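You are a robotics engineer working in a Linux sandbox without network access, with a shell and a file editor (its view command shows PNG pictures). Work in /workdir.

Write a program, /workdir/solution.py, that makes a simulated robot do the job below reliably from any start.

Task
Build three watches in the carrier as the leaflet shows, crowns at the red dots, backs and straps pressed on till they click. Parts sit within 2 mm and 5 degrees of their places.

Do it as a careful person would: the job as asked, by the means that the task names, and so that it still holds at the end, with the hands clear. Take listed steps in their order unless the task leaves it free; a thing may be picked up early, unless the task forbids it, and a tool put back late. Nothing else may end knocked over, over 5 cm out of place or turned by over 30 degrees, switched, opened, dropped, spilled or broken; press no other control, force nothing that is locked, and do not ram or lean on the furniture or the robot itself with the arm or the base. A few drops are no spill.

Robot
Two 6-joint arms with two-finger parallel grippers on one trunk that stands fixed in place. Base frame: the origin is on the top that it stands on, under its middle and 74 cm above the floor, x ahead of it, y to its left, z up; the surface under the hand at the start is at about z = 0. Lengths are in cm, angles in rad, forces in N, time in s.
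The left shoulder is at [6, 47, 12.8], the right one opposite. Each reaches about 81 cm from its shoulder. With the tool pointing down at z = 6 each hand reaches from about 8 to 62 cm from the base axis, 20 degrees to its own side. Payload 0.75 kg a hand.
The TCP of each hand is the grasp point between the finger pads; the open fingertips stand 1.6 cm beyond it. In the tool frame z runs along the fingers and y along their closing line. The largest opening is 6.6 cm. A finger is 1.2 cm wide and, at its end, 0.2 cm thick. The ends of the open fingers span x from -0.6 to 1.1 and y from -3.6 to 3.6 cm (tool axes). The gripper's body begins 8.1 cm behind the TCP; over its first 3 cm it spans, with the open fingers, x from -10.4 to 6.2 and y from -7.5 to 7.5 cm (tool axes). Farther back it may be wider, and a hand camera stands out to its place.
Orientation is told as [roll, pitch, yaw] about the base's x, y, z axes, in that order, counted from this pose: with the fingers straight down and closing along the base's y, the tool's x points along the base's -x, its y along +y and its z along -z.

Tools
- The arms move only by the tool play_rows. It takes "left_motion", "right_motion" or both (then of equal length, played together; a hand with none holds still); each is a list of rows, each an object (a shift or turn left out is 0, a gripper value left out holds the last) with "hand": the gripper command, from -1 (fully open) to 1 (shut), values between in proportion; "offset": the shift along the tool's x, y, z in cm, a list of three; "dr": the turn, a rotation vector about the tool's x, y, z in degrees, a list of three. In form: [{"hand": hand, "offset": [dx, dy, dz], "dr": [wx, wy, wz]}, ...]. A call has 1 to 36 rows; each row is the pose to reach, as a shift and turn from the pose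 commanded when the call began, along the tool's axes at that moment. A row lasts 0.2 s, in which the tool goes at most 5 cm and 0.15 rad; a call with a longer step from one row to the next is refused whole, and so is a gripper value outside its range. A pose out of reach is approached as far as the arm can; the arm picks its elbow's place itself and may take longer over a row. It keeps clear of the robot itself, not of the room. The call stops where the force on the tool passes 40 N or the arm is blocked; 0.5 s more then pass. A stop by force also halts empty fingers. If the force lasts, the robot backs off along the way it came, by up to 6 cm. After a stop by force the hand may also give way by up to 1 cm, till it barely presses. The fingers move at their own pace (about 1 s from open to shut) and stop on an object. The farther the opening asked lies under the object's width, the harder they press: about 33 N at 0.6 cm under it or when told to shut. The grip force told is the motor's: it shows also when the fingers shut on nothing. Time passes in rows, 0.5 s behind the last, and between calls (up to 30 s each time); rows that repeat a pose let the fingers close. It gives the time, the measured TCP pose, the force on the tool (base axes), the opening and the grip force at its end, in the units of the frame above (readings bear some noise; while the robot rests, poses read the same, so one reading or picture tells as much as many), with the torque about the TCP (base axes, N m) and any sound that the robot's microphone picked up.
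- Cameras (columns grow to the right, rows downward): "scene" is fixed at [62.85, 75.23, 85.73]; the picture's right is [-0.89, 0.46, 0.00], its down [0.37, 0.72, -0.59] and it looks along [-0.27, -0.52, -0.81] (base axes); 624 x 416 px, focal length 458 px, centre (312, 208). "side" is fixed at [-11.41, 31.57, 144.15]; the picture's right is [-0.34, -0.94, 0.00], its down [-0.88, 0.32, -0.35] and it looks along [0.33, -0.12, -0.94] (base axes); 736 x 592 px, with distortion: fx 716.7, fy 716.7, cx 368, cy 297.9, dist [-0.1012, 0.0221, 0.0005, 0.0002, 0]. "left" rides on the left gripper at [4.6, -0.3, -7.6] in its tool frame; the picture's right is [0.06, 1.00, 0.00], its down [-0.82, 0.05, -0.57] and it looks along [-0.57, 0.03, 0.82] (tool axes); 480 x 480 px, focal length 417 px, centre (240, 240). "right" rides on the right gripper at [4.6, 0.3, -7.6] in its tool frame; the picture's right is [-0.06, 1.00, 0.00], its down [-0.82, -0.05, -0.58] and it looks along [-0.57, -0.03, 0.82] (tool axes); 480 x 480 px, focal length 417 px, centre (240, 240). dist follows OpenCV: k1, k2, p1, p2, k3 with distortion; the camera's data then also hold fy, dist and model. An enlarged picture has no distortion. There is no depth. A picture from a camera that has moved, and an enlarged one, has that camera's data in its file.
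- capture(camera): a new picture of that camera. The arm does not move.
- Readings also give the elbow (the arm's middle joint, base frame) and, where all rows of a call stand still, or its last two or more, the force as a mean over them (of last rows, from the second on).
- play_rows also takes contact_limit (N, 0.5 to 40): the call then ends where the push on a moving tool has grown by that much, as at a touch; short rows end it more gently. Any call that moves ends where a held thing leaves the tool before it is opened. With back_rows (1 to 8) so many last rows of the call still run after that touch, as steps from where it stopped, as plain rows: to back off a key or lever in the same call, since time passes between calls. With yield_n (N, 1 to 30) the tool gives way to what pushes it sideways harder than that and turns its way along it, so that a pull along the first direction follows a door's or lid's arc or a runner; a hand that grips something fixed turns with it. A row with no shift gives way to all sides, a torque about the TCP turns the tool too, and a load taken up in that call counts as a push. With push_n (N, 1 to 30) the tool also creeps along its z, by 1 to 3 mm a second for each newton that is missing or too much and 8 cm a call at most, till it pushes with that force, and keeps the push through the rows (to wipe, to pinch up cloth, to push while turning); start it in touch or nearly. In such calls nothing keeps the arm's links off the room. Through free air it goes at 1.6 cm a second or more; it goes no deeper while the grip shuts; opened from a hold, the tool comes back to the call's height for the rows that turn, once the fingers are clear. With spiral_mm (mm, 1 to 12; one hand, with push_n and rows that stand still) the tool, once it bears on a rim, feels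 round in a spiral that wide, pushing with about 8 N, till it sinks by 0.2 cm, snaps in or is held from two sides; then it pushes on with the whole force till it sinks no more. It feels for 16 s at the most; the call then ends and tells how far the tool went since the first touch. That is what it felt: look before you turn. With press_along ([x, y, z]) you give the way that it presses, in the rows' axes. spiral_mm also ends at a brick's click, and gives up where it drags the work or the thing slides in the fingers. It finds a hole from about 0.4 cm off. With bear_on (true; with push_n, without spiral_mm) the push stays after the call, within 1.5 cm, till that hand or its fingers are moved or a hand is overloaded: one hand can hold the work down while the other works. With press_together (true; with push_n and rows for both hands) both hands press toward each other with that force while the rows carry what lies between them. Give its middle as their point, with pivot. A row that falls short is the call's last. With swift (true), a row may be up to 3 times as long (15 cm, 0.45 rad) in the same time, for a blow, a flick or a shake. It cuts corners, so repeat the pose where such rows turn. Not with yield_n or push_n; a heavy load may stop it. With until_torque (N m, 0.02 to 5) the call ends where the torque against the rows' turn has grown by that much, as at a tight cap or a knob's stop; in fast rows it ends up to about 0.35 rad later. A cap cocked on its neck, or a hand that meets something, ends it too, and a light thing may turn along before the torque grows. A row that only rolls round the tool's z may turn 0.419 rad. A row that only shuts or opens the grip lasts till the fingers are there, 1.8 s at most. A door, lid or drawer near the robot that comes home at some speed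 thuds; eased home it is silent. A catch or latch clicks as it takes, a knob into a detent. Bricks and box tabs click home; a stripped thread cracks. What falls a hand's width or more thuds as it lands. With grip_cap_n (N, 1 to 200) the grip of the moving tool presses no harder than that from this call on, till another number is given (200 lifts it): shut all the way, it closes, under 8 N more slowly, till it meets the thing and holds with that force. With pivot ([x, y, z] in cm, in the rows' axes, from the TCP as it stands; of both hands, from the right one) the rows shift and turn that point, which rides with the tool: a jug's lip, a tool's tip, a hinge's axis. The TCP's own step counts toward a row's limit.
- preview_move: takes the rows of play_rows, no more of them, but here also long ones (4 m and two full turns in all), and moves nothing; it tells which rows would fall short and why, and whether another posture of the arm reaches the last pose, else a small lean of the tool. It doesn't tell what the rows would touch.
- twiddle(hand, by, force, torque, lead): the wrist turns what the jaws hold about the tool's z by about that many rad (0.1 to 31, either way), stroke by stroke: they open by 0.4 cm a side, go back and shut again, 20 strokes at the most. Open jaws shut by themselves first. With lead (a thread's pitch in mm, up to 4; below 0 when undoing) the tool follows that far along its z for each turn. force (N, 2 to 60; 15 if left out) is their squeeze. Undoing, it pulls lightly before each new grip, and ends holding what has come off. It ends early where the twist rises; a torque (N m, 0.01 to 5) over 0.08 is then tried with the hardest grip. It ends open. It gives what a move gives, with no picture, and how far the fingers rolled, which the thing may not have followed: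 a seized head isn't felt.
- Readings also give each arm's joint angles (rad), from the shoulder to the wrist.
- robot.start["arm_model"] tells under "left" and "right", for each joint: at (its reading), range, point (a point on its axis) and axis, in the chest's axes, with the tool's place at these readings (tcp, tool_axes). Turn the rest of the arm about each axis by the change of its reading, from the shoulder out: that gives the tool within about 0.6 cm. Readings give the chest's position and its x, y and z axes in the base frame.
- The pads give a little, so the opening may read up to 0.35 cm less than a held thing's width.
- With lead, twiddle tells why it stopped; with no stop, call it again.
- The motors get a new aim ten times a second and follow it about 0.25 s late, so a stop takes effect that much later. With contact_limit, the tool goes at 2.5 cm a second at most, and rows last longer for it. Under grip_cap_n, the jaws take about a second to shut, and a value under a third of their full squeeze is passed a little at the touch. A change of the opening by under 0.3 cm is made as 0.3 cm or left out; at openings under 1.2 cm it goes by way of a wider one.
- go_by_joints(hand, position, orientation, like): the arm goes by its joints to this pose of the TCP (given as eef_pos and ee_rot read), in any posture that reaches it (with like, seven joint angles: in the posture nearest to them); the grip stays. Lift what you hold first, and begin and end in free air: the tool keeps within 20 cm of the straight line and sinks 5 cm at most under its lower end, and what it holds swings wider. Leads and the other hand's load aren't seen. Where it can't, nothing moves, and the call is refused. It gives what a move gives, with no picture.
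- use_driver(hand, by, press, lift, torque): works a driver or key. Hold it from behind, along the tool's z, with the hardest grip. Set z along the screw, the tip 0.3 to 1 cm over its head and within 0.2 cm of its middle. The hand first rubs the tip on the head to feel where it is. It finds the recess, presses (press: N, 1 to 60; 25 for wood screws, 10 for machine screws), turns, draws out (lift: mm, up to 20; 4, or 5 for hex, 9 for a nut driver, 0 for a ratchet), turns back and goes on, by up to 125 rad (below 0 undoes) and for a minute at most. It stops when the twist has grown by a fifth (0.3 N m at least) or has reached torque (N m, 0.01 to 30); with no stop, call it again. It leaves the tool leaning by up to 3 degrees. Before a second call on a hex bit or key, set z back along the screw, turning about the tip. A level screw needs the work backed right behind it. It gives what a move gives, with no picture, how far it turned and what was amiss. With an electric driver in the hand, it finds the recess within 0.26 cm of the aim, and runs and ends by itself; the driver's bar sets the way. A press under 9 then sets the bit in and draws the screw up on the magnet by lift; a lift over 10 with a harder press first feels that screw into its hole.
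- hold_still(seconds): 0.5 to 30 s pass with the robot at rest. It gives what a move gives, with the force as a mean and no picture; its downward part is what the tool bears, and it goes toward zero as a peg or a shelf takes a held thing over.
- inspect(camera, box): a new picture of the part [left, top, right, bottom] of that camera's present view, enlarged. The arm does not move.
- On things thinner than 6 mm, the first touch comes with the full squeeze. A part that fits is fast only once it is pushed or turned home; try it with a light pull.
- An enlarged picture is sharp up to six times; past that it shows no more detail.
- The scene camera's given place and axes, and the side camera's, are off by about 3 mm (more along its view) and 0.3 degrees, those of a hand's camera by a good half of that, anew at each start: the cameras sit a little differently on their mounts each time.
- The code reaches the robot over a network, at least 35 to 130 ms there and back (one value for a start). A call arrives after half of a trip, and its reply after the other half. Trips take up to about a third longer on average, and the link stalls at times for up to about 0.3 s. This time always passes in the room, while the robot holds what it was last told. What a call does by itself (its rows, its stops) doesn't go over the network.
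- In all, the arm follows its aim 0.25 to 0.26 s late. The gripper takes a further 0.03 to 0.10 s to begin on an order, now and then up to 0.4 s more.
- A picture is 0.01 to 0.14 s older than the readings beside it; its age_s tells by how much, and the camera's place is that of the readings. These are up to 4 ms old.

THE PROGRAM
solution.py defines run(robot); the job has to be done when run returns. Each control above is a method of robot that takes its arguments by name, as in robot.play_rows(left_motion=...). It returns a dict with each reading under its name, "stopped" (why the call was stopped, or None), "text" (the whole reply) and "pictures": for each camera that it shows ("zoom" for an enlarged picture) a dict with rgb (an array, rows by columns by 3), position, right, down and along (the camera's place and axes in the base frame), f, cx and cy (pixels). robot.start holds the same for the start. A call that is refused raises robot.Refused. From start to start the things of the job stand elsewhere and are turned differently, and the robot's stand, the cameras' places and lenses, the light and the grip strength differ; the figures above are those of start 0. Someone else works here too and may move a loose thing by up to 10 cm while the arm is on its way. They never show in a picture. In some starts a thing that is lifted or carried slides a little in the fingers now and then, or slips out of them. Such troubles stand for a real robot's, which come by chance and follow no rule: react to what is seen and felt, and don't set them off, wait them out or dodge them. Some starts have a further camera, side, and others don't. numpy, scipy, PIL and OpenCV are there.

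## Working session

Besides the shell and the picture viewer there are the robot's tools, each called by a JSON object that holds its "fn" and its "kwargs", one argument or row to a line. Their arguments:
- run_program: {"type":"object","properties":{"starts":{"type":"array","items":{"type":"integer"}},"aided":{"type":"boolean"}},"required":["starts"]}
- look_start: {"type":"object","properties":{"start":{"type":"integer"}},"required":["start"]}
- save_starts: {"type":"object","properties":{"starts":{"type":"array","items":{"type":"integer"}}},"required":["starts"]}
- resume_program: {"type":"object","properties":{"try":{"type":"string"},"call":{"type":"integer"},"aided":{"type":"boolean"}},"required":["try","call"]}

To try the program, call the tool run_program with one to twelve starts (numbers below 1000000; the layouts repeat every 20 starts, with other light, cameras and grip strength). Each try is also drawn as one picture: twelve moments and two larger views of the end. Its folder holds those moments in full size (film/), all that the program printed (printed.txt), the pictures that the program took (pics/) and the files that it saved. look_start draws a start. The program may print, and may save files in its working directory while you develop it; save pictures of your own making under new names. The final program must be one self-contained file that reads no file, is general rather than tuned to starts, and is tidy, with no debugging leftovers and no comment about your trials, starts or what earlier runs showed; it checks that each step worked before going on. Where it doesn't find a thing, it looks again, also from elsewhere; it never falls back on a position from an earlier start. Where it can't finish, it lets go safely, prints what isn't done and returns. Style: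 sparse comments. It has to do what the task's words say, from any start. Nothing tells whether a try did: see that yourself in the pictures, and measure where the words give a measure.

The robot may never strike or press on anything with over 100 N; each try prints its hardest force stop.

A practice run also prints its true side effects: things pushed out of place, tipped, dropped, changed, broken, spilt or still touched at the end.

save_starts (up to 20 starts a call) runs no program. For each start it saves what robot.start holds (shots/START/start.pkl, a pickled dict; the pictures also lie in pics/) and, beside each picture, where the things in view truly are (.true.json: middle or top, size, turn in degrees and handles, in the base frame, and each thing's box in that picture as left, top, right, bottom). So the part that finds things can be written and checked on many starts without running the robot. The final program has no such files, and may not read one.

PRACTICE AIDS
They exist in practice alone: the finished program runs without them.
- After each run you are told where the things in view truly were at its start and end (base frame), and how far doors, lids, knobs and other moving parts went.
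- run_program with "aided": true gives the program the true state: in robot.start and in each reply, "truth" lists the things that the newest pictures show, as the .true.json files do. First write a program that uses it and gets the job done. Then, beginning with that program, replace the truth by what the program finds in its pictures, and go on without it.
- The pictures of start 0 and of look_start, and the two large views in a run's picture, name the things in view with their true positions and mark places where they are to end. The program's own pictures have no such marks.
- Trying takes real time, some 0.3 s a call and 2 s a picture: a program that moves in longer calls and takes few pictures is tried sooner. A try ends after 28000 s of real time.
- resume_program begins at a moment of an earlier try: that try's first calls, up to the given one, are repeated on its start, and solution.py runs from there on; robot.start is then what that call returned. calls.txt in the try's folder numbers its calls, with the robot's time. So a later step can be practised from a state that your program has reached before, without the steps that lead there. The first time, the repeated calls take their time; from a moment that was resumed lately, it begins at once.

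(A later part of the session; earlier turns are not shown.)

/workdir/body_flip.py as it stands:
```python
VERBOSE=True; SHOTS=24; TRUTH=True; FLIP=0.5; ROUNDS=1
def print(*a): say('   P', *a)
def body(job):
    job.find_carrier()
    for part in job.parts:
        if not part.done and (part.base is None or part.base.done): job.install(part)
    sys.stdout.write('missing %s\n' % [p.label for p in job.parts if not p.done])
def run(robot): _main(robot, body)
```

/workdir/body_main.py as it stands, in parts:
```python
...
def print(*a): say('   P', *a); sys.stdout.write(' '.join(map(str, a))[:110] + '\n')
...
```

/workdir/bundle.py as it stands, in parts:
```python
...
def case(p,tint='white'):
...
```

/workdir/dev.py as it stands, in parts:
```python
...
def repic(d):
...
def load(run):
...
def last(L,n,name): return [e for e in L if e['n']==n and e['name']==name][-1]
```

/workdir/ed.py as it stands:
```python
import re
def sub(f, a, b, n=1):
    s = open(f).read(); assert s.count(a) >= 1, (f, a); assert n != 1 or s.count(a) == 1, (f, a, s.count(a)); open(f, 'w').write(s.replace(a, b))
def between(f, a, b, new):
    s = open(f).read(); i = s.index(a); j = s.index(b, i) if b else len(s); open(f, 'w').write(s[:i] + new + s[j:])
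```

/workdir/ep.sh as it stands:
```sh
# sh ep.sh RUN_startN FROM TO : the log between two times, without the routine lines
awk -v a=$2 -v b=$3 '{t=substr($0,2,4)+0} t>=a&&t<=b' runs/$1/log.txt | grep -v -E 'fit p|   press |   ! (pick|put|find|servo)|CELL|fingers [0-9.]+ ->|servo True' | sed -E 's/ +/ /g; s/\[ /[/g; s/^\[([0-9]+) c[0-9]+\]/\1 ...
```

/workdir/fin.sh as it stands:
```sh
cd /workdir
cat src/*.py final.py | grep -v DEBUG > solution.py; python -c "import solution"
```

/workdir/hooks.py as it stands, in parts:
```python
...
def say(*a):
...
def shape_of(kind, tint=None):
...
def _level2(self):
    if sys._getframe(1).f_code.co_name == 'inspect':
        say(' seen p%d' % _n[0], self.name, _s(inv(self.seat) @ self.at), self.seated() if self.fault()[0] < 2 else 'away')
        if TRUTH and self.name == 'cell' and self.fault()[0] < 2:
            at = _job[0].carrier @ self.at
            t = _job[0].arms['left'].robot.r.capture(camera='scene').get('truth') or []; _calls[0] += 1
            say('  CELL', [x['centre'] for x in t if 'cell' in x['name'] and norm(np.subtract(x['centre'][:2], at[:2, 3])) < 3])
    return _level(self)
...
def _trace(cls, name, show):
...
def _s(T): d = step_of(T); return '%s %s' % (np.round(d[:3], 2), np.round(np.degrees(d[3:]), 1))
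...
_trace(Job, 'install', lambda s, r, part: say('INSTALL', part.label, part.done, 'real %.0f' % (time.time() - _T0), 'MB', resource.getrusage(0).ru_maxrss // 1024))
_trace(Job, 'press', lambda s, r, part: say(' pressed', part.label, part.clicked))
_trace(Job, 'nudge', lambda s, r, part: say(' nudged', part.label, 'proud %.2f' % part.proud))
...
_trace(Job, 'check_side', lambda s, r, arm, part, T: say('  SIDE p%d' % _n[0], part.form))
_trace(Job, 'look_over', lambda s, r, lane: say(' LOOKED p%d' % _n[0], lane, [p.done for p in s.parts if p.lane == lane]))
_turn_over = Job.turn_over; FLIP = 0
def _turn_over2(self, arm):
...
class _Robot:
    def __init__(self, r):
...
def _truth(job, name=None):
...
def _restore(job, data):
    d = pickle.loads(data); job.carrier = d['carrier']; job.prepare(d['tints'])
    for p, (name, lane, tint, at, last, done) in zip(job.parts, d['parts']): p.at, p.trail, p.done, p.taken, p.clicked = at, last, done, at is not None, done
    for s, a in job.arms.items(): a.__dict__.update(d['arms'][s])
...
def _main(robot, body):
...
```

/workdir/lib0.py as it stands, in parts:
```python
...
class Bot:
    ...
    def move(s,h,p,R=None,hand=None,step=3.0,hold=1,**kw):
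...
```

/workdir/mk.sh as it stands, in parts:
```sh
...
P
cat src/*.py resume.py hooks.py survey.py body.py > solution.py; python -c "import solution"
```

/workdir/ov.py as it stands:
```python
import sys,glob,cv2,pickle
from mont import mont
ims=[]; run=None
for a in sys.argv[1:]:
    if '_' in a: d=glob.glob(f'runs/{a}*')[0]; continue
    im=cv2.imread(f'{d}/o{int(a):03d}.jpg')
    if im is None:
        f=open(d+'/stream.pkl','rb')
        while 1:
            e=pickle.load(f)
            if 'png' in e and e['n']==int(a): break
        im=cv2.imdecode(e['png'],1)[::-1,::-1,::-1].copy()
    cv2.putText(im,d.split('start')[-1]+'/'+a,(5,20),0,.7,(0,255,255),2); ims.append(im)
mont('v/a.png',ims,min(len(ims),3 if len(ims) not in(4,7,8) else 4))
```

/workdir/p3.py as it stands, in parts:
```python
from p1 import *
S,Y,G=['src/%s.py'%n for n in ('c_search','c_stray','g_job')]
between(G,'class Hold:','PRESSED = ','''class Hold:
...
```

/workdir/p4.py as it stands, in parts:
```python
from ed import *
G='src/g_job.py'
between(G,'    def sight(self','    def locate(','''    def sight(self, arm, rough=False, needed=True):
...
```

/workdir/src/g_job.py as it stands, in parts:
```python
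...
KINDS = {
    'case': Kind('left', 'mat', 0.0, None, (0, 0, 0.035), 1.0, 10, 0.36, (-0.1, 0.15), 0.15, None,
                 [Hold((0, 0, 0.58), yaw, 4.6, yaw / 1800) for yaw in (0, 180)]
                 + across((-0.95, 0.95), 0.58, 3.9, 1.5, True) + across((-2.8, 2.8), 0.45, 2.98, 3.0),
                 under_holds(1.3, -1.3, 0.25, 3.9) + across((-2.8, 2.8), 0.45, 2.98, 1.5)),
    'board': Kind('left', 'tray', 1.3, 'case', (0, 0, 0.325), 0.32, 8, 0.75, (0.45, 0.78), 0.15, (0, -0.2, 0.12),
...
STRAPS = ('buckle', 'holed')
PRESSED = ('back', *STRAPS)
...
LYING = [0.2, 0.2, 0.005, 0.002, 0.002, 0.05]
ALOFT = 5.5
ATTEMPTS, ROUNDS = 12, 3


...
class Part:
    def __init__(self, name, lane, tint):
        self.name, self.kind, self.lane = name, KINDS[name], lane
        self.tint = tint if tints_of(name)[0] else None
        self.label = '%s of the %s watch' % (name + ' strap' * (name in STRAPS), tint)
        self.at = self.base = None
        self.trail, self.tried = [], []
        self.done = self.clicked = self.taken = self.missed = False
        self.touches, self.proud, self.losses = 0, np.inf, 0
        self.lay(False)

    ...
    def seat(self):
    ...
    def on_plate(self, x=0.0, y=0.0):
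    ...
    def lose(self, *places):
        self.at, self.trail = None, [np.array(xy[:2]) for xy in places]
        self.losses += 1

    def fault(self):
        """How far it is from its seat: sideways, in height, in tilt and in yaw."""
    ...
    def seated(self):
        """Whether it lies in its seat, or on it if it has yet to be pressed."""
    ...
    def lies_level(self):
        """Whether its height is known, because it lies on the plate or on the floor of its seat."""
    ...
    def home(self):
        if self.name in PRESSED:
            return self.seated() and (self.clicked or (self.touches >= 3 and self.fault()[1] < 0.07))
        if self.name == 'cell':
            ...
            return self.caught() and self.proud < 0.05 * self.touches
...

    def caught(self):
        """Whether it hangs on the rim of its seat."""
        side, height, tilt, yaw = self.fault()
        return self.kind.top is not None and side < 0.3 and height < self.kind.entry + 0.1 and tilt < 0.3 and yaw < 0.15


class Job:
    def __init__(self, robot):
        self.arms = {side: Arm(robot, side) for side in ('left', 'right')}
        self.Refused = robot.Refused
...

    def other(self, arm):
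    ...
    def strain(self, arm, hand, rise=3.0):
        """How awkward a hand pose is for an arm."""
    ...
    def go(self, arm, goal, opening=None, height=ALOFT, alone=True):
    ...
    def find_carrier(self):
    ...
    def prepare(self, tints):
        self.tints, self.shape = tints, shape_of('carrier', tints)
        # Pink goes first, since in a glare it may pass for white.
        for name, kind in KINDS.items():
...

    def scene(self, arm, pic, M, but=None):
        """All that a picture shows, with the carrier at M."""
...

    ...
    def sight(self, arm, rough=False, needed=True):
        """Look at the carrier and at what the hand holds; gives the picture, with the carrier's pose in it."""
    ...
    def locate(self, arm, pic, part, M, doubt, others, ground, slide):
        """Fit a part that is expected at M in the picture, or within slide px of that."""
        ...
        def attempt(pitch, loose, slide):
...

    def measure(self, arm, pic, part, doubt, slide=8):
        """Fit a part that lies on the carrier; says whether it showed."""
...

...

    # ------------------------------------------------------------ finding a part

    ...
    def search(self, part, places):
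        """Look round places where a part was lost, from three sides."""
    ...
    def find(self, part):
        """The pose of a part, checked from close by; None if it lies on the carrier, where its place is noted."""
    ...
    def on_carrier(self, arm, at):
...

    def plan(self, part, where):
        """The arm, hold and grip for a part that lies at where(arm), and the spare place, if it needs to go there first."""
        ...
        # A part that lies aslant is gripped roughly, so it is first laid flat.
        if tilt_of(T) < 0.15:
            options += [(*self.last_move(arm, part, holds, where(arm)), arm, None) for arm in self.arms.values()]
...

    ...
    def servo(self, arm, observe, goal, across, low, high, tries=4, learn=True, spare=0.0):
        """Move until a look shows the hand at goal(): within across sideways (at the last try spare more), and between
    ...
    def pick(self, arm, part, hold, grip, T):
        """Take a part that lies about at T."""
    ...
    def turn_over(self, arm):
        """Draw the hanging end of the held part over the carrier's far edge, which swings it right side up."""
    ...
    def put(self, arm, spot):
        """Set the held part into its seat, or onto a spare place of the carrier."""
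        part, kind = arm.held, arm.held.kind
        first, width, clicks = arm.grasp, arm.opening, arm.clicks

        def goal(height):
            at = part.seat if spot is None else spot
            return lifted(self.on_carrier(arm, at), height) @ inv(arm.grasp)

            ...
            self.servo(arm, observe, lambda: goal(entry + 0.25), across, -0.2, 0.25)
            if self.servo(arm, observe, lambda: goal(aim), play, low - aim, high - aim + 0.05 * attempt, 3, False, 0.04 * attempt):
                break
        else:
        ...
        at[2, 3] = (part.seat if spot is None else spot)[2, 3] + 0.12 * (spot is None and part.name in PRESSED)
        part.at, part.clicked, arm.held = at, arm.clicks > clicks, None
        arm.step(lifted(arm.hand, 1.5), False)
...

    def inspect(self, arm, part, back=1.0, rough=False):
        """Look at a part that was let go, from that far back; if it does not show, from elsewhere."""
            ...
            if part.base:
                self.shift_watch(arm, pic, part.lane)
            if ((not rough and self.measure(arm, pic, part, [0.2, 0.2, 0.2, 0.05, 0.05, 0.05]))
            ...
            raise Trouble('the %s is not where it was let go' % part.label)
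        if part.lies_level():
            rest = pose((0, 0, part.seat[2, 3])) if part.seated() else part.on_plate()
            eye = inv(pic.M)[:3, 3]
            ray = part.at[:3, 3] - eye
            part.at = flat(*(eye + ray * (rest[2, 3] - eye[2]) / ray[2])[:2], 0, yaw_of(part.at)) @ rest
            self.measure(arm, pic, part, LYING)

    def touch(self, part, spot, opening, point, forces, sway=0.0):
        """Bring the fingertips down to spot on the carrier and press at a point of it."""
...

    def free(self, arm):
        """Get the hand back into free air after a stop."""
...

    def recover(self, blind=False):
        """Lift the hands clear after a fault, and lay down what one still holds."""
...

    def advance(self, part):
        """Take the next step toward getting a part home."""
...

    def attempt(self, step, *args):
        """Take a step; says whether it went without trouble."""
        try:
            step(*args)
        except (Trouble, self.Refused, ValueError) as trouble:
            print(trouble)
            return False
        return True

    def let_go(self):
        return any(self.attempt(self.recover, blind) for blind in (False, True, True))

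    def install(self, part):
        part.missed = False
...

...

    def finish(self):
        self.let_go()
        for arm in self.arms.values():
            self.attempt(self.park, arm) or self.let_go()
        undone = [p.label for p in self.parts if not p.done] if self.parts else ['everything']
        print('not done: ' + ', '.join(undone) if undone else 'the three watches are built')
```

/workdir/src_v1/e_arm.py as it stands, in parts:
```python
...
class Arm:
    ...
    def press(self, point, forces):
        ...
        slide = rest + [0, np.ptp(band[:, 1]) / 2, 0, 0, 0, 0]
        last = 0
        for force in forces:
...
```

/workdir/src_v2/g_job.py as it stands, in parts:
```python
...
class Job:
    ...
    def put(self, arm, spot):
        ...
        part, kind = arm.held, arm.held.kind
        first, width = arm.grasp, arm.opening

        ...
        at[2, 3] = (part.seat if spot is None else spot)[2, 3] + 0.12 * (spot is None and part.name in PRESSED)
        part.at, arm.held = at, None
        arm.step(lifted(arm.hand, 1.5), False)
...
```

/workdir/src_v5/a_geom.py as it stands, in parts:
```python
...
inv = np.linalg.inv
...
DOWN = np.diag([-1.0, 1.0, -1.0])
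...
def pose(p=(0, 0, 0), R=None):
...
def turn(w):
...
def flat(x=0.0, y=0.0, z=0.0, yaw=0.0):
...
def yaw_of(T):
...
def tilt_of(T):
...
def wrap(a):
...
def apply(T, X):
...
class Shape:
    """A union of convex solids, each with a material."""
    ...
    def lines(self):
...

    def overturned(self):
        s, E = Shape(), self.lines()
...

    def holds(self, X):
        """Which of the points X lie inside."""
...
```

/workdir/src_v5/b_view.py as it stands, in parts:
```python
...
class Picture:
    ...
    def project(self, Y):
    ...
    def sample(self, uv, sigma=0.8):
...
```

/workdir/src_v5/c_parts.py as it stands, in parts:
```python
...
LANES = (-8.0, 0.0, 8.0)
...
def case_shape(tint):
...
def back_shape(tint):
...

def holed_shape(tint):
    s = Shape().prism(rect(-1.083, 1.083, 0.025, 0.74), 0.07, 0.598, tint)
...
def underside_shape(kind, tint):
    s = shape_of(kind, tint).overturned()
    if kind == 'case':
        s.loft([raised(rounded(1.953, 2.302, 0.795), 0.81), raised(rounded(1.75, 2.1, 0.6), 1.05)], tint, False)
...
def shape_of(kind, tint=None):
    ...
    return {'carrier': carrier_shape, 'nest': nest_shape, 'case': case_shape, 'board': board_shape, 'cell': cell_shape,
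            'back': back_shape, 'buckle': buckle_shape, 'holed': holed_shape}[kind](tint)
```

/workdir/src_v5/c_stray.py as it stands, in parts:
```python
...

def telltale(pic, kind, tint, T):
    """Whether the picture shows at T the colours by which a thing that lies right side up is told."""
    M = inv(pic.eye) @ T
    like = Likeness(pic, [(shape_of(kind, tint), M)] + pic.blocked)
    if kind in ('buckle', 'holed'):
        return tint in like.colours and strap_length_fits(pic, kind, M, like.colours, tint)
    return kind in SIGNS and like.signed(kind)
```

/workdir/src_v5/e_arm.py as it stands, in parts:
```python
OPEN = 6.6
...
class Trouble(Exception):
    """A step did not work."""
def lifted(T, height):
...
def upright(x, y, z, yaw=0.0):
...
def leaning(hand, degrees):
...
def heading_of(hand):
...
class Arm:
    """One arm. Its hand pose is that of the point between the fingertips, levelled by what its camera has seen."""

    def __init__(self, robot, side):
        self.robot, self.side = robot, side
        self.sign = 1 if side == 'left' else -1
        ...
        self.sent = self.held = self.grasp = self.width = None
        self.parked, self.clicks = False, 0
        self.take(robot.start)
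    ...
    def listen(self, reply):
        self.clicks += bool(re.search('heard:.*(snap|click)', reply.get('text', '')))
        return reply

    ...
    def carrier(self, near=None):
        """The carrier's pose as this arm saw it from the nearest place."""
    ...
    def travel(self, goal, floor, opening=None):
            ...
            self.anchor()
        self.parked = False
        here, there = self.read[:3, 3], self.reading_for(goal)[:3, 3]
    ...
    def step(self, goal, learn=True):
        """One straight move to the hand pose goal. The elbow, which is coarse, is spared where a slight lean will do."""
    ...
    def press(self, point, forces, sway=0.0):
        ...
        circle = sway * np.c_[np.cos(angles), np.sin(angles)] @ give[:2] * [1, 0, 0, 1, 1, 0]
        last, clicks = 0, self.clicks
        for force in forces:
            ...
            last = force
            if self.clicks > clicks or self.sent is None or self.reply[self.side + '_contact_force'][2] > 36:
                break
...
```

```bash
cd /workdir && python ov.py 045_start83 284 285 286 287 && awk '{t=substr($0,2,4)+0} t>=1008&&t<=1025' runs/045_start83/log.txt | sed -E 's/ +/ /g; s/\[ /[/g' | cut -c1-110
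```

```text
[1008 c746] fingers 0.00 -> 2.14 8.3 [36.45 -51.37 1.27 -16.1 ]
[1010 c747] picked buckle strap of the black watch right heading 90 lean 0 opening 2.14 8.5 [0.08 0. -0.05] [0
[1015 c749] fit p284 carrier share 0.96 n 126 err 0.36 moved [-0.36 -0. 0.08] [0.1 -0.2 0.2]
[1015 c749] fit p284 buckle share 0.95 n 80 err 0.44 moved [-0.01 0.02 -0.01] [0.1 0. 0.4]
[1015 c749] fit p284 carrier share 0.98 n 140 err 0.35 moved [0. -0. 0.01] [-0. 0. 0.]
[1017 c751] fit p285 buckle share 0.97 n 68 err 0.27 moved [-0.01 0.05 -0. ] [0. -0. 0.2]
[1017 c751] fit p285 carrier share 1.00 n 77 err 0.34 moved [-0.02 0.09 -0.07] [-0.1 0.3 0.1]
[1017 c751] servo True p285 [-0.04 0.05 -0.01] [-0.5 -0.1 0. ] r 50
[1019 c753] fit p286 buckle share 0.91 n 71 err 0.53 moved [0. -0.01 -0.03] [0.7 -0. -0.3]
[1019 c753] fit p286 carrier share 0.99 n 69 err 0.37 moved [0.02 0.02 -0. ] [-0. -0. 0.]
[1020 c755] fit p287 buckle share 0.94 n 75 err 0.44 moved [0.02 0.02 0.03] [0.7 0. -0.2]
[1020 c755] fit p287 carrier share 0.99 n 66 err 0.31 moved [-0.02 -0.01 0. ] [-0. -0.1 0. ]
[1020 c755] servo True p287 [-0.08 -0.03 0.07] [-0.2 -1.3 -0.1] r 50
[1022 c756] fingers 2.94 -> 2.94 0.1 [30.13 -2.85 2.14 5.01]
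[1025 c759] fit p288 carrier share 0.91 n 294 err 0.55 moved [-0.08 -0.05 0.03] [0.2 0.1 -0.1]
[1025 c759] fit p288 case share 0.62 n 16 err 0.73 moved [0.02 -0.02 0. ] [-0. 0. 0.4]
[1025 c759] fit p288 buckle share 0.77 n 105 err 0.25 moved [0.05 0.05 0.05] [0.2 0.1 -0.8]
[1025 c759] seen p288 buckle [0.07 -0.04 0.18] [1.5 -0.2 -1. ] True
[1025 c759] put seat
```

View /workdir/v/a.png

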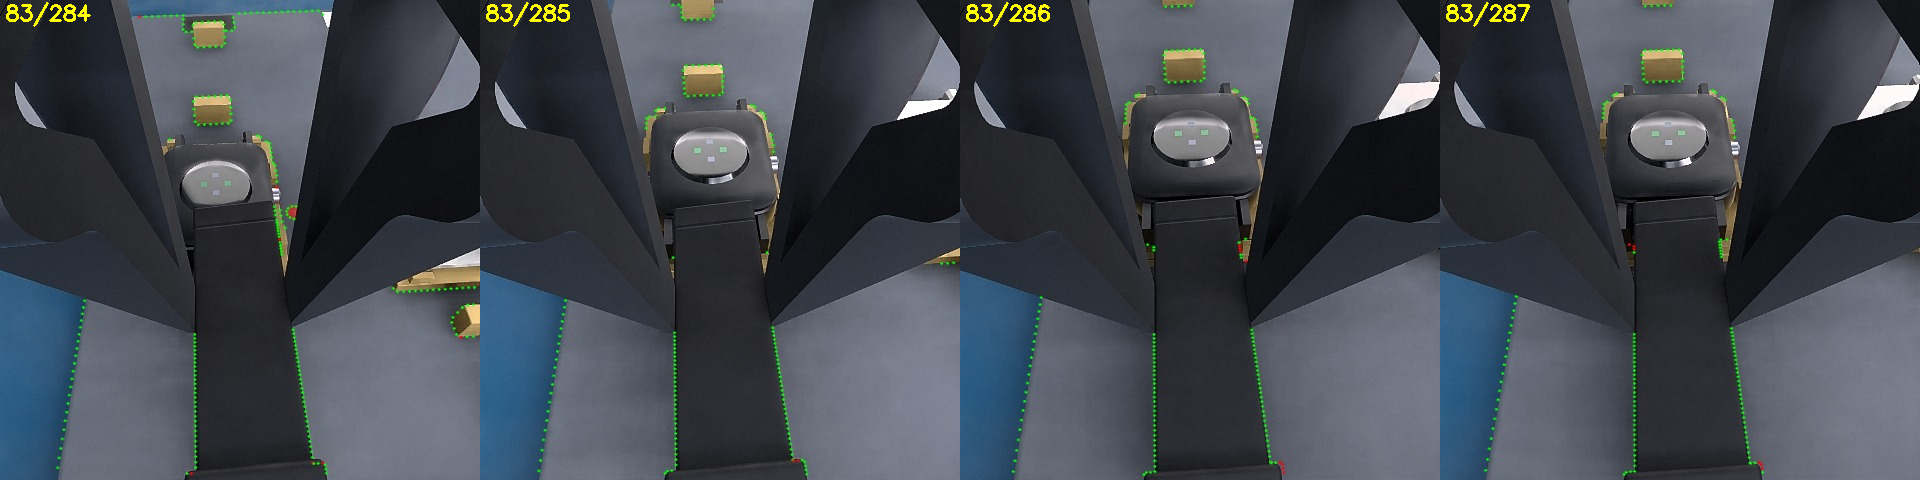

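```bash
cd /workdir && cat > p5.py <<'EOF'
from ed import *
A,P,S,E,G=('src/%s.py'%n for n in ('a_geom','c_parts','c_stray','e_arm','g_job'))
sub(A,'import re\n','import re\nfrom collections import Counter\n')
between(A,'    def overturned','    def holds','''    def join(self, other, T):
        """Add another shape, placed at T."""
        E, R = other.lines(), T[:3, :3]
        self.solids += [(normals @ R.T, offsets + normals @ R.T @ T[:3, 3], apply(T, corners), material)
                        for normals, offsets, corners, material in other.solids]
        self.edges.append(np.concatenate([apply(T, E[:, :2]), E[:, 2:] @ R.T], 1))
        return self

''')
sub(P,"    s = shape_of(kind, tint).overturned()\n","    upper = shape_of(kind, tint)\n    s = Shape().join(upper, pose((0, 0, upper.corners()[:, 2].max()), DOWN))\n")
sub(P,"def holed_shape(","def watch_shape(tint):\n    return case_shape(tint).join(back_shape(tint), pose((0, 0, 0.78)))\n\n\ndef holed_shape(")
sub(P,"'back': back_shape, 'buckle'","'back': back_shape, 'watch': watch_shape, 'buckle'")
sub(S,"def telltale(",'''def buckle_shows(pic, M):
    """Whether the picture shows the three bars of a buckle, for a strap at M."""
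    at = np.stack(np.meshgrid([-1.2, 0, 1.2], np.linspace(-8.7, -8.1, 5), np.linspace(-0.3, 0.3, 13), indexing='ij'), -1)
    X = np.stack([at[..., 0] + at[..., 2], at[..., 1], np.full(at.shape[:3], 0.48)], -1).reshape(15, 13, 3)
    return np.percentile(np.ptp(pic.sample(pic.project(apply(M, X))).mean(-1), axis=1), 25) > 22


def telltale(''')
sub(S,"    if kind in ('buckle', 'holed'):\n","    if kind == 'buckle':\n        return 2 * buckle_shows(pic, M)\n    if kind == 'holed':\n")
sub(S,"Whether the picture shows at T the colours by which a thing that lies right side up is told.","How clearly the picture shows at T the signs by which a thing is told to lie that way.")
sub(E,"def __init__(self, robot, side):\n        self.robot, self.side = robot, side","def __init__(self, robot, side, sounds):\n        self.robot, self.side, self.sounds = robot, side, sounds")
sub(E,"self.parked, self.clicks = False, 0","self.parked = False")
sub(E,"        self.clicks += bool(re.search('heard:.*(snap|click)', reply.get('text', '')))\n","        heard = ' '.join(re.findall('heard:.*', reply.get('text', '')))\n        self.sounds.update(re.findall('snap|pop', heard.replace('click', 'snap')))\n")
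sub(E,"last, clicks = 0, self.clicks","last = 0")
sub(E,"if self.clicks > clicks or","if self.sounds['snap'] or")

sub(G,"0.36, (-0.1, 0.15), 0.15, None,","0.36, (-0.1, 0.15), 0.15, (0, 0, 0.3),")
sub(G,"self.at = self.base = None","self.at = self.base = self.watch = self.inside = None")
sub(G,"        self.losses += 1\n","        self.done, self.losses = False, self.losses + 1\n")
sub(G,"            return self.seated() and (self.clicked or (self.touches >= 3 and self.fault()[1] < 0.07))","            return self.clicked")
sub(G,"return self.kind.top is not None and side < 0.3 and height","return side < (0.3 if self.base else 0.6) and height")
sub(G,"    def caught(self):",'''    def fix(self):
        """From now on it goes along with its case."""
        if self.clicked:
            self.at = self.seat
        self.done, self.touches, self.inside = True, 0, inv(self.watch[0].at) @ self.at

    def caught(self):''')
sub(G,"        self.arms = {side: Arm(robot, side) for side","        self.sounds = Counter()\n        self.arms = {side: Arm(robot, side, self.sounds) for side")
between(G,"        # Pink goes first","    def scene(",'''        watches = [[Part(name, lane, tint) for name in KINDS] for lane, tint in zip(LANES, tints)]
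        for watch in watches:
            for part in watch:
                part.watch, part.base = watch, next((p for p in watch if p.name == part.kind.base), None)
        # Pink goes first, since in a glare it may pass for white.
        self.parts = list(chain(*zip(*sorted(watches, key=lambda watch: watch[0].tint != 'pink'))))

''')
between(G,"    def measure(","    # ------------------------------------------------------------ finding a part",'''    def measure(self, arm, pic, part, doubt, slide=8, least=0.5):
        """Fit a part that lies on the carrier; says whether it showed."""
        if part.form == 'case':
            part.shape = shape_of('watch' if part.watch[3].clicked else 'case', part.tint)
        f = self.locate(arm, pic, part, pic.M @ part.at, doubt, self.scene(arm, pic, pic.M, part), 'plate', slide)
        if f.share < least or f.count < 26:
            return False
        part.at = inv(pic.M) @ f.M
        for p in part.watch[1:] if part.name == 'case' else ():
            p.at = part.at @ p.inside if p.done else p.at
        return True

    def level_off(self, arm, pic, part):
        """Measure a part better where its height is known."""
        if part.lies_level():
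            rest = pose((0, 0, part.seat[2, 3])) if part.seated() else part.on_plate()
            eye = inv(pic.M)[:3, 3]
            ray = part.at[:3, 3] - eye
            part.at = flat(*(eye + ray * (rest[2, 3] - eye[2]) / ray[2])[:2], 0, yaw_of(part.at)) @ rest
            self.measure(arm, pic, part, LYING)

    def shift_watch(self, arm, pic, case):
        """A case has some play in its nest, and may be pushed up onto the rim."""
        if (not self.measure(arm, pic, case, [0.1, 0.1, 0.003, 0.001, 0.001, 0.02])
                and self.measure(arm, pic, case, [0.4, 0.4, 0.15, 0.05, 0.05, 0.1], 25, 0.7)):
            self.level_off(arm, pic, case)
        case.done &= bool(case.fault()[0] < 0.2 and case.fault()[1] < 0.13)

''')
sub(G,'''    def plan(self, part, where):''','''    def plan(self, part, where, aside=False):''')
sub(G,"if tilt_of(T) < 0.15:","if tilt_of(T) < 0.15 and not aside:")
sub(G,"first, width, clicks = arm.grasp, arm.opening, arm.clicks","first, width = arm.grasp, arm.opening")
sub(G,"""            at = part.seat if spot is None else spot
            return""","""            # A strap comes down well off the case, which would tip if the strap touched its rim.
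            out = np.sign(part.middle[1]) * np.interp(height, [0.2, 0.8], OUT) * (part.name in STRAPS)
            at = part.seat @ pose((0, out, 0)) if spot is None else spot
            return""")
sub(G,"ALOFT = 5.5\n","ALOFT = 5.5\nOUT = [0.05, 0.22]\n")
sub(G,"""            if self.servo(arm, observe, lambda: goal(aim), play, low - aim, high - aim + 0.05 * attempt, 3, False, 0.04 * attempt):
""","""            high += 0.05 * attempt - aim
            if self.servo(arm, observe, lambda: goal(aim), play, low - aim, high, 3, False, 0.04 * attempt) or self.sounds['snap']:
""")
sub(G,"part.at, part.clicked, arm.held = at, arm.clicks > clicks, None","part.at, arm.held = at, None")
sub(G,"                self.shift_watch(arm, pic, part.lane)","                self.shift_watch(arm, pic, part.watch[0])")
between(G,"        if part.lies_level():\n            rest = pose((0, 0, part.seat[2, 3])) if part.seated() else part.on_plate()\n            eye = inv(pic.M)[:3, 3]\n            ray = part.at[:3, 3] - eye\n            part.at = flat(*(eye + ray * (rest[2, 3] - eye[2]) / ray[2])[:2], 0, yaw_of(part.at)) @ rest\n            self.measure(arm, pic, part, LYING)\n\n    def touch","    def free(",'''        self.level_off(arm, pic, part)

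    def handiest(self, hands):
        """The arm and the pose, out of hand poses on the carrier with their costs, that are the least trouble."""
        options = [(cost + self.strain(arm, self.on_carrier(arm, hand)) + arm.parked
                    + 0.2 * abs(wrap(heading_of(self.carrier @ hand) - heading_of(arm.hand))), arm, hand)
                   for arm in self.arms.values() for hand, cost in hands]
        return min(options, key=lambda option: option[0])[1:]

    def look_along(self, part):
        """Look at a strap and its watch from the side, where a gap between them shows."""
        arm, hand = self.handiest([(upright(part.lane, 5 * np.sign(part.middle[1]), 7, yaw), 0) for yaw in (0, np.pi)])
        self.go(arm, self.on_carrier(arm, hand), OPEN)
        pic = self.sight(arm, True)
        self.shift_watch(arm, pic, part.watch[0])
        at = part.at = part.seat
        if self.measure(arm, pic, part, [0.3, 0.3, 0.08, 0.03, 0.02, 0.05], 15):
            if not part.seated():
                part.done = part.clicked = False
        elif not (part.clicked or self.sounds['snap']):
            part.lose(apply(self.on_carrier(arm, at), part.middle))

    def touch(self, part, spot, opening, point, forces, sway=0.0):
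        """Bring the fingertips down to spot on the carrier and press at a point of it; gives the arm."""
        turns = (0, np.pi) if opening else np.pi / 2 * np.array([1, -1, 2, 0])
        arm, hand = self.handiest([(spot @ leaning(upright(0, 0, 0, yaw), lean) @ pose((-0.45 * np.sign(lean), 0, 0)),
                                    (lean / 9) ** 2) for yaw in turns for lean in (0, 6, -6, 12, -12)])

        def goal(height):
            return lifted(self.on_carrier(arm, hand), height)

        self.go(arm, goal(2.5), opening, 4.5)
        self.sight(arm, True)
        if not self.servo(arm, lambda: self.sight(arm), lambda: goal(0.6), 0.1, -0.2, 0.25, spare=0.1):
            raise Trouble('the hand did not come to rest over the %s' % part.label)
        part.touches += 1
        arm.step(goal(0.1), False)
        arm.press(apply(inv(hand) @ spot, point), forces, sway)
        self.free(arm)
        if part.name == 'cell':
            self.sight(arm)
            part.proud = (inv(arm.carrier() @ part.seat) @ arm.hand @ inv(hand) @ spot)[2, 3] - part.kind.top[2]
        arm.step(goal(1.5), False)
        part.at = flat(*part.at[:2, 3], part.seat[2, 3], yaw_of(part.at))
        return arm

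    def nudge(self, part):
        """Rub a part, with all that lies in it, down off the rim of its seat."""
        forces = (4, 9 + 4 * part.touches) if part.name == 'cell' else (4,)
        top = part if part.base else [p for p in part.watch[:4] if p is part or p.at is not None and p.caught()][-1]
        spot = flat(*apply(top.at, top.kind.top), yaw_of(top.seat))
        self.inspect(self.touch(part, spot, 0, (0, 0, 0), forces, 3.0), part)

    def press(self, part):
        """Press a back home with the shut fingers, or a strap with one finger while the other holds the watch down."""
        forces = (4, 8, 12, 16, 20, 23, 26, 29, 32, 35)
        if part.name == 'back':
            self.inspect(self.touch(part, part.seat @ pose(part.kind.top), 0, (0, 0, 0), forces), part)
        else:
            end, roll = np.sign(part.middle[1]), 0.064 + 0.015 * min(part.touches, 2)
            spot = part.seat @ pose((0, -1.97 * end, 0.6 + 2.3 * roll), turn([-roll * end, 0, 0]))
            self.touch(part, spot, 4.4, (0, 1.8 * end, 0), forces)
            self.look_along(part)

    def refasten(self, part):
        """Find what has popped off the watch of a part: by eye, or else by pressing until something clicks."""
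        suspects = sorted((p for p in part.watch if p.clicked), key=lambda p: (p.name == 'back', p is part))
        for p in suspects:
            self.sounds['snap'] = 0
            if p.name in STRAPS and all(p.clicked for p in suspects):
                self.look_along(p)
        for p in suspects if all(p.clicked for p in suspects) else ():
            self.press(p)
            if self.sounds['snap'] or not p.clicked:
                break
        else:
            if suspects and all(p.clicked for p in suspects):
                suspects[0].done = suspects[0].clicked = False
        self.sounds['pop'] -= 1

''')
between(G,"    def advance(","    def attempt(self, step",'''    def move(self, part, T):
        """Take a part, from T or else from its place on the carrier, to its seat or a step toward it."""
        def where(arm):
            return self.on_carrier(arm, part.at) if T is None else T

        # What will not click is laid aside, to be looked at anew with what is under it.
        aside = part.name in PRESSED and part.touches >= PRESSES
        plan = self.plan(part, where, aside)
        if plan is None:
            part.lose(apply(where(self.arms['left']), part.middle))
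            raise Trouble('the %s is out of reach' % part.label)
        arm, hold, grip, spot = plan
        self.pick(arm, part, hold, grip, where(arm))
        if part.under and spot is None:
            return self.turn_over(arm)
        self.put(arm, spot)
        if aside:
            part.lose(apply(where(arm), part.middle))
            part.watch[2].done, part.watch[2].proud = part.name != 'back', np.inf

    def advance(self, part):
        """Take the next step toward getting a part home."""
        T = self.find(part) if part.at is None and not part.clicked else None
        if T is None and part.home():
            part.fix()
        elif T is None and part.seated() and part.name in PRESSED and part.touches < PRESSES:
            if part.touches == 1:
                self.nudge(part.watch[0])
            self.press(part)
        elif T is None and part.caught() and part.name not in STRAPS and part.touches < PRESSES:
            self.nudge(part)
        else:
            self.move(part, T)

''')
between(G,"    def install(","    def finish(",'''    def install(self, last):
        """Work on a part, and first on any part before it that has come undone."""
        parts = last.watch[:last.watch.index(last) + 1]
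        for _ in range(ATTEMPTS):
            part = next((p for p in parts if not p.done), None)
            if part is None or part.missed:
                return
            self.sounds.clear()
            if not self.attempt(self.advance, part):
                self.let_go()
            part.clicked |= part.name in PRESSED and self.sounds['snap'] > 0
            for _ in range(3):
                if self.sounds['pop'] and not self.attempt(self.refasten, part):
                    self.let_go()

    def build(self):
        for _ in range(ROUNDS):
            if not (self.parts or self.attempt(self.find_carrier)):
                self.let_go()
                continue
            for part in self.parts:
                part.missed = False
                if not part.done and all(p.done for p in part.watch[:part.watch.index(part)]):
                    self.install(part)
            for part in self.parts[::-1]:
                if part.name in STRAPS and part.done and not self.attempt(self.look_along, part):
                    self.let_go()
            if all(p.done for p in self.parts):
                return

''')
sub(G,"ATTEMPTS, ROUNDS = 12, 3","PRESSES, ATTEMPTS, ROUNDS = 3, 16, 3")
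H='hooks.py'
between(H,"_trace(Job, 'look_over'","_turn_over =","""_trace(Job, 'look_along', lambda s, r, part: say(' ALONG p%d' % _n[0], part.name, part.tint, 'lost' if part.at is None else _s(inv(part.seat) @ part.at), 'case', _s(inv(part.watch[0].seat) @ part.watch[0].at), part.watch[0].done))
_trace(Job, 'refasten', lambda s, r, part: say(' REFASTEN', [(p.name, p.clicked, p.done) for p in part.watch[3:]]))
""")
sub(H,"say(' pressed', part.label, part.clicked)","say(' pressed', part.label, s.sounds['snap'] > 0)")
sub(H,"if sys._getframe(1).f_code.co_name == 'inspect':","if sys._getframe(1).f_code.co_name == 'level_off':")
sub(H,"p.at, p.trail, p.done, p.taken, p.clicked = at, last, done, at is not None, done","p.at, p.trail, p.done, p.taken, p.clicked = at, last, done, at is not None, done and name in PRESSED; done and p.fix()")
EOF
python p5.py && sh fin.sh && python lint.py; python - <<'E'
from dev import *
pics,L=load('045_start85')
for e in L:
    if e['name']=='pair' and e['kind']=='buckle' and e['share']>1.3:
        out=[]
        for k,n in enumerate((e['n']-1,e['n'])):
            p=repic(pics[n]); p.eye=e['eyes'][k]; M=inv(p.eye)@e['T']
            at = np.stack(np.meshgrid([-1.2, 0, 1.2], np.linspace(-8.7, -8.1, 5), np.linspace(-0.3, 0.3, 13), indexing='ij'), -1)
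            X = np.stack([at[..., 0] + at[..., 2], at[..., 1], np.full(at.shape[:3], 0.48)], -1).reshape(15, 13, 3)
            out.append(np.percentile(np.ptp(p.sample(p.project(apply(M, X))).mean(-1), axis=1), 25).round())
        print(e['n'],'%.2f'%e['share'],round(deg(yaw_of(e['T']))),out)
E
```

```text
undefined set()
unused {'_'} {'__init__', 'run'} set()
attrs {('endswith', 489), ('split', 490), ('startswith', 504)}
long [653]
308 1.67 -81 [np.float32(51.0), np.float32(41.0)]
308 1.61 -81 [np.float32(52.0), np.float32(37.0)]
308 1.59 99 [np.float32(7.0), np.float32(8.0)]
308 1.63 -81 [np.float32(50.0), np.float32(39.0)]
308 1.65 -81 [np.float32(50.0), np.float32(39.0)]
318 1.64 99 [np.float32(8.0), np.float32(6.0)]
318 1.62 -81 [np.float32(51.0), np.float32(38.0)]
318 1.64 99 [np.float32(8.0), np.float32(7.0)]
318 1.64 -81 [np.float32(51.0), np.float32(39.0)]
318 1.64 -81 [np.float32(50.0), np.float32(38.0)]
335 1.43 88 [np.float32(78.0), np.float32(54.0)]
335 1.34 88 [np.float32(79.0), np.float32(56.0)]
335 1.33 88 [np.float32(76.0), np.float32(55.0)]
```

```bash
cd /workdir && cat > p6.py <<'EOF'
from ed import *
G='src/g_job.py'
between(G,"        for p in suspects:\n            self.sounds['snap'] = 0","    def free(",'''        checks = [(self.look_along, p) for p in suspects if p.name in STRAPS] + [(self.press, p) for p in suspects]
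        for check, p in checks:
            self.sounds['snap'] = 0
            check(p)
            if self.sounds['snap'] or not p.clicked:
                return
        for p in suspects[:1]:
            p.done = p.clicked = False

''')
sub(G,'''                if self.sounds['pop'] and not self.attempt(self.refasten, part):
                    self.let_go()
''','''                if self.sounds['pop'] and self.attempt(self.refasten, part):
                    self.sounds['pop'] -= 1
''')
sub(G,'''            if not self.attempt(self.advance, part):
                self.let_go()
''','''            self.attempt(self.advance, part)
''')
sub(G,'''                if part.name in STRAPS and part.done and not self.attempt(self.look_along, part):
                    self.let_go()
''','''                if part.name in STRAPS and part.done:
                    self.attempt(self.look_along, part)
''')
sub(G,'''                self.let_go()
                continue
''','''                continue
''')
between(G,"    def attempt(self, step","    def install(",'''    def attempt(self, step, *args):
        """Take a step, and after any trouble get the hands free; says whether the step worked."""
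        actions = [lambda: step(*args), self.recover] + [lambda: self.recover(True)] * 2
        for action in actions:
            try:
                action()
                return action is actions[0]
            except (Trouble, self.Refused, ValueError) as trouble:
                print(trouble)
        return False

''')
between(G,"    def finish(","        undone =",'''    def finish(self):
        self.attempt(self.recover)
        for arm in 2 * list(self.arms.values()):
            self.attempt(self.park, arm)
''')
sub(G,"            part.watch[2].done, part.watch[2].proud = part.name != 'back', np.inf\n","            if part.name == 'back':\n                part.watch[2].done, part.watch[2].proud = False, np.inf\n")
sub(G,'''        self.at, self.trail = None, [np.array(xy[:2]) for xy in places]
''','''        filled = self.name == 'case' and self.watch[1].done
        self.at, self.trail = self.seat if filled else None, [np.array(xy[:2]) for xy in places]
''')
sub(G,"        case.done &= bool(case.fault()[0] < 0.2 and case.fault()[1] < 0.13)\n","        if case.done and (case.fault()[0] > 0.2 or case.fault()[1] > 0.13):\n            case.done, case.touches = False, 0\n")
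EOF
python p6.py && sh fin.sh && python lint.py
cat > body.py <<'EOF'
VERBOSE=True; SHOTS=60; TRUTH=True
def print(*a): say('   P', *a); sys.stdout.write(' '.join(map(str, a))[:110] + '\n')
_outs=[[0.1,0.25],[0.15,0.25],[0.2,0.25],[0.27,0.3]]
_pick=Job.pick
def _pick2(self,arm,part,*a):
    if part.name in STRAPS: OUT[:]=_outs.pop(0) if _outs else [0.05,0.22]; say('OUT',OUT)
    _pick(self,arm,part,*a)
Job.pick=_pick2
_press=Job.press
def _press2(self,part):
    say(' before',part.label,[t for t in _truth(self,part.name)+_truth(self,'case') if t.startswith(part.tint)]); _press(self,part)
Job.press=_press2
Part.seated0=Part.seated
Part.seated=lambda s: s.seated0() or (s.name in STRAPS and s.touches==0 and s.fault()[0]<0.5 and s.fault()[1]<0.4)
def body(job):
    p=[p for p in job.parts if p.name=='buckle' and p.tint=='black'][0]
    p.done=p.clicked=False; job.look_along(p)
    try: job.build()
    finally: job.finish()
def run(robot): _main(robot, body)
EOF
sh mk.sh 045_start83 818
```

```text
undefined set()
unused {'_'} {'__init__', 'run'} set()
attrs {('split', 490), ('endswith', 489), ('startswith', 504)}
long [653]
```

{"fn": "resume_program", "kwargs": {
  "try": "045_start83",
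  "call": 818,
  "aided": true
}}

```text
start 83: the program ran to its end; ended at 1525 s after 323 calls; force stops 1, the hardest at 42 N; side effects: none; picture: runs/048_start83/film.png
truly, at the start (base frame, cm): black watch case middle [40.0, 39.2, 0.5], turned 13.0 degrees; framed main board middle [48.2, 24.4, 1.5], turned -84.0 degrees; silver watch cell middle [40.6, 23.7, 1.5], turned -84.0 degrees; white watch case middle [15.8, -4.9, 0.5], turned 157.0 degrees; framed main board middle [48.9, 16.9, 1.5], turned -84.0 degrees; silver watch cell middle [41.3, 16.2, 1.5], turned -84.0 degrees; pink watch case middle [15.6, 24.0, 0.5], turned -62.0 degrees; framed main board middle [49.6, 9.5, 1.5], turned -84.0 degrees; silver watch cell middle [42.0, 8.7, 1.5], turned -84.0 degrees; black back cover middle [23.5, -46.9, 1.6], turned -112.0 degrees; black buckle strap middle [35.1, -50.9, 1.4], turned -112.0 degrees; black holed strap middle [34.6, -55.7, 1.3], turned -112.0 degrees; white back cover middle [29.0, -33.0, 1.6], turned -112.0 degrees; white buckle strap middle [41.8, -33.8, 1.4], turned -112.0 degrees; white holed strap middle [41.4, -38.5, 1.3], turned -112.0 degrees; pink back cover middle [26.2, -40.0, 1.6], turned -112.0 degrees
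truly, at the end (base frame, cm): black watch case middle [35.0, -2.2, 1.9], turned -90.0 degrees; white watch case middle [35.0, -10.2, 1.9], turned -90.0 degrees; pink watch case middle [35.0, -18.2, 1.9], turned -91.0 degrees; black back cover middle [35.0, -2.0, 2.6], turned -90.0 degrees; black buckle strap middle [28.1, -2.1, 2.2], turned -89.0 degrees; black holed strap middle [43.3, -2.0, 2.1], turned -90.0 degrees; white back cover middle [35.0, -10.0, 2.6], turned -90.0 degrees; white buckle strap middle [28.1, -10.1, 2.2], turned -90.0 degrees; white holed strap middle [43.3, -10.0, 2.1], turned -89.0 degrees; pink back cover middle [35.0, -18.0, 2.6], turned -91.0 degrees; pink buckle strap middle [28.1, -17.9, 2.2], turned -91.0 degrees; pink holed strap middle [43.3, -18.0, 2.1], turned -90.0 degrees; strap rest middle [34.1, -43.1, 0.7], turned -112.0 degrees; board rest middle [45.1, 16.6, 0.7], turned -84.0 degrees
the three watches are built
real 431.13077330589294
```

```bash
cd /workdir && W=150 sh ep.sh 048_start83 0 9999 | grep -v -E "FOUND|picked|put seat"
```

```text
1111 seen p1 case [0.01 0.32 0.03] [1. -0.2 1.5] False
1111 ALONG p1 buckle black [0.04 -0.07 0.03] [-0.5 -0.2 -2.1] case [0.01 0.32 0.03] [1. -0.2 1.5] False
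1133 seen p5 case [-0.01 0.23 0.01] [1.5 -0.4 -0.3] False
1133 nudged case black proud inf
1152 seen p8 case [-0.06 0.04 -0.02] [-0.1 -0.2 -0. ] True
1152 nudged case black proud inf
1152 INSTALL case black True real 43 MB 132
1152 before buckle strap black ['black [28.1, -2.0, 2.2] y-89.0 t2', 'black [35.0, -2.1, 1.9] y-90.0 t0']
1168 EVENT ['heard: snap']
1173 ALONG p11 buckle black [-0.02 0.01 -0.01] [0. -0. 1.] case [0.04 -0.02 -0. ] [-0. 0. 0.] True
1173 pressed buckle strap black True
1173 INSTALL buckle strap black True real 68 MB 132
1184 OUT [0.1, 0.25]
1212 seen p21 buckle [-0.04 -0.18 0.11] [1.3 -0.4 -0. ] True
1212 before buckle strap white ['white [27.9, -9.9, 2.2] y-90.0 t2', 'white [35.0, -10.1, 1.9] y-90.0 t0']
1233 EVENT ['heard: snap']
1238 ALONG p24 buckle white [0. -0.05 -0.04] [0.5 -0.2 0.3] case [0.03 -0.03 0. ] [-0. -0. 0.1] True
1238 pressed buckle strap white True
1238 INSTALL buckle strap white True real 131 MB 148
1248 OUT [0.15, 0.25]
1275 seen p33 holed [0.02 -0.01 0.14] [-1.4 0.5 0.9] True
1275 before holed strap pink ['pink [43.3, -18.1, 2.1] y-90.0 t1', 'pink [35.0, -18.2, 1.9] y-91.0 t0']
1296 EVENT ['heard: snap']
1302 ALONG p37 holed pink [0.02 0.03 0. ] [0.1 -0.2 0.9] case [0.02 -0.04 0. ] [0. -0. -0.8] True
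1302 pressed holed strap pink True
1302 INSTALL holed strap pink True real 193 MB 160
1308 OUT [0.2, 0.25]
1342 seen p48 holed [-0. -0.02 0.19] [-1.5 -0.5 -0.2] True
1342 before holed strap black ['black [43.3, -2.0, 2.1] y-90.0 t1', 'black [35.0, -2.1, 1.9] y-90.0 t0']
1358 EVENT ['heard: snap']
1364 ALONG p51 holed black [0.02 0.02 0.02] [0.1 0.1 -0.2] case [-0.02 0.02 -0. ] [-0. 0. 0.3] True
1364 pressed holed strap black True
1364 INSTALL holed strap black True real 256 MB 160
1370 OUT [0.27, 0.3]
1400 seen p60 holed [-0. 0.33 0.08] [-0.3 0. -0.1] True
1400 before holed strap white ['white [43.7, -10.0, 2.1] y-90.0 t0', 'white [35.0, -10.2, 1.9] y-90.0 t0']
1422 EVENT stopped in row 4 (right hand): the force on the tool passed its limit at 42 N (the reading []
1429 ALONG p63 holed white [0.05 0.41 -0.04] [0. -0.7 2.2] case [0.03 -0.04 0. ] [-0. -0. 0.3] True
1429 pressed holed strap white False
1429 OUT [0.05, 0.22]
1467 seen p72 holed [0. -0.09 0.21] [-1.1 0.1 1. ] True
1467 before holed strap white ['white [43.3, -10.0, 2.1] y-89.0 t1', 'white [35.0, -10.1, 1.9] y-90.0 t0']
1487 EVENT ['heard: snap']
1493 ALONG p75 holed white [-0.01 0.06 -0.05] [-0.1 -0.7 1. ] case [0.05 -0.03 0. ] [-0. -0. -0.2] True
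1493 pressed holed strap white True
1493 INSTALL holed strap white True real 404 MB 160
1495 ALONG p76 holed white [0. 0.06 -0.04] [-0. -0.5 1. ] case [0.04 -0.04 0. ] [-0. -0. -0.2] True
1505 ALONG p77 holed black [0.02 0.01 0.01] [-0.1 0.1 -0.3] case [-0.02 0.02 -0. ] [-0. 0. 0.3] True
1509 ALONG p78 holed pink [-0.01 0.08 -0.02] [-0.6 0.3 0.7] case [0.04 -0.03 0. ] [0. -0. -0.6] True
1512 ALONG p79 buckle white [-0. -0.12 -0.05] [0.9 0.4 0.7] case [0.05 0.03 0. ] [-0. -0. -0.2] True
1515 ALONG p80 buckle black [-0.02 -0.02 -0. ] [-0. -0. 0.9] case [0.04 0.04 -0. ] [-0. 0. -0.] True
1519 ALONG p81 buckle pink [-0. -0.1 -0.06] [1.3 0.5 0.3] case [0.02 -0.04 0. ] [0. -0. -0.9] True
1525 P the three watches are built
1525 P real 431.13077330589294
```

```bash
cd /workdir && python - <<'E'
from ed import *
G='src/g_job.py'
sub(G,"OUT = [0.05, 0.22]\n","")
sub(G,"[0.2, 0.8], OUT)","[0.2, 0.8], [0.08, 0.22])")
E
sed -i 's/if not part.done and (part.base is None or part.base.done): job.install(part)/if not part.done and (part.base is None or part.base.done): part.watch[:part.watch.index(part)] and [setattr(p,"missed",False) for p in part.watch]; job.install(part)/' body_drop.py
cat > body_drop.py <<'EOF'
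VERBOSE=True; SHOTS=24; TRUTH=True; DROP=0.6; ATTEMPTS=12
def print(*a): say('   P', *a)
def body(job):
    job.find_carrier()
    for part in job.parts:
        if not part.done and all(p.done for p in part.watch[:min(4, part.watch.index(part))]):
            if part.name == 'holed' and not part.watch[4].done: continue
            job.install(part)
    sys.stdout.write('missing %s\n' % [p.label for p in job.parts if not p.done])
def run(robot): _main(robot, body)
EOF
sed 's/DROP=0.6/FLIP=0.45/' body_drop.py > body_flip.py; cp body_flip.py body.py; sh mk.sh; cp -r src/* src_v5/
```

```text
(no output)
```

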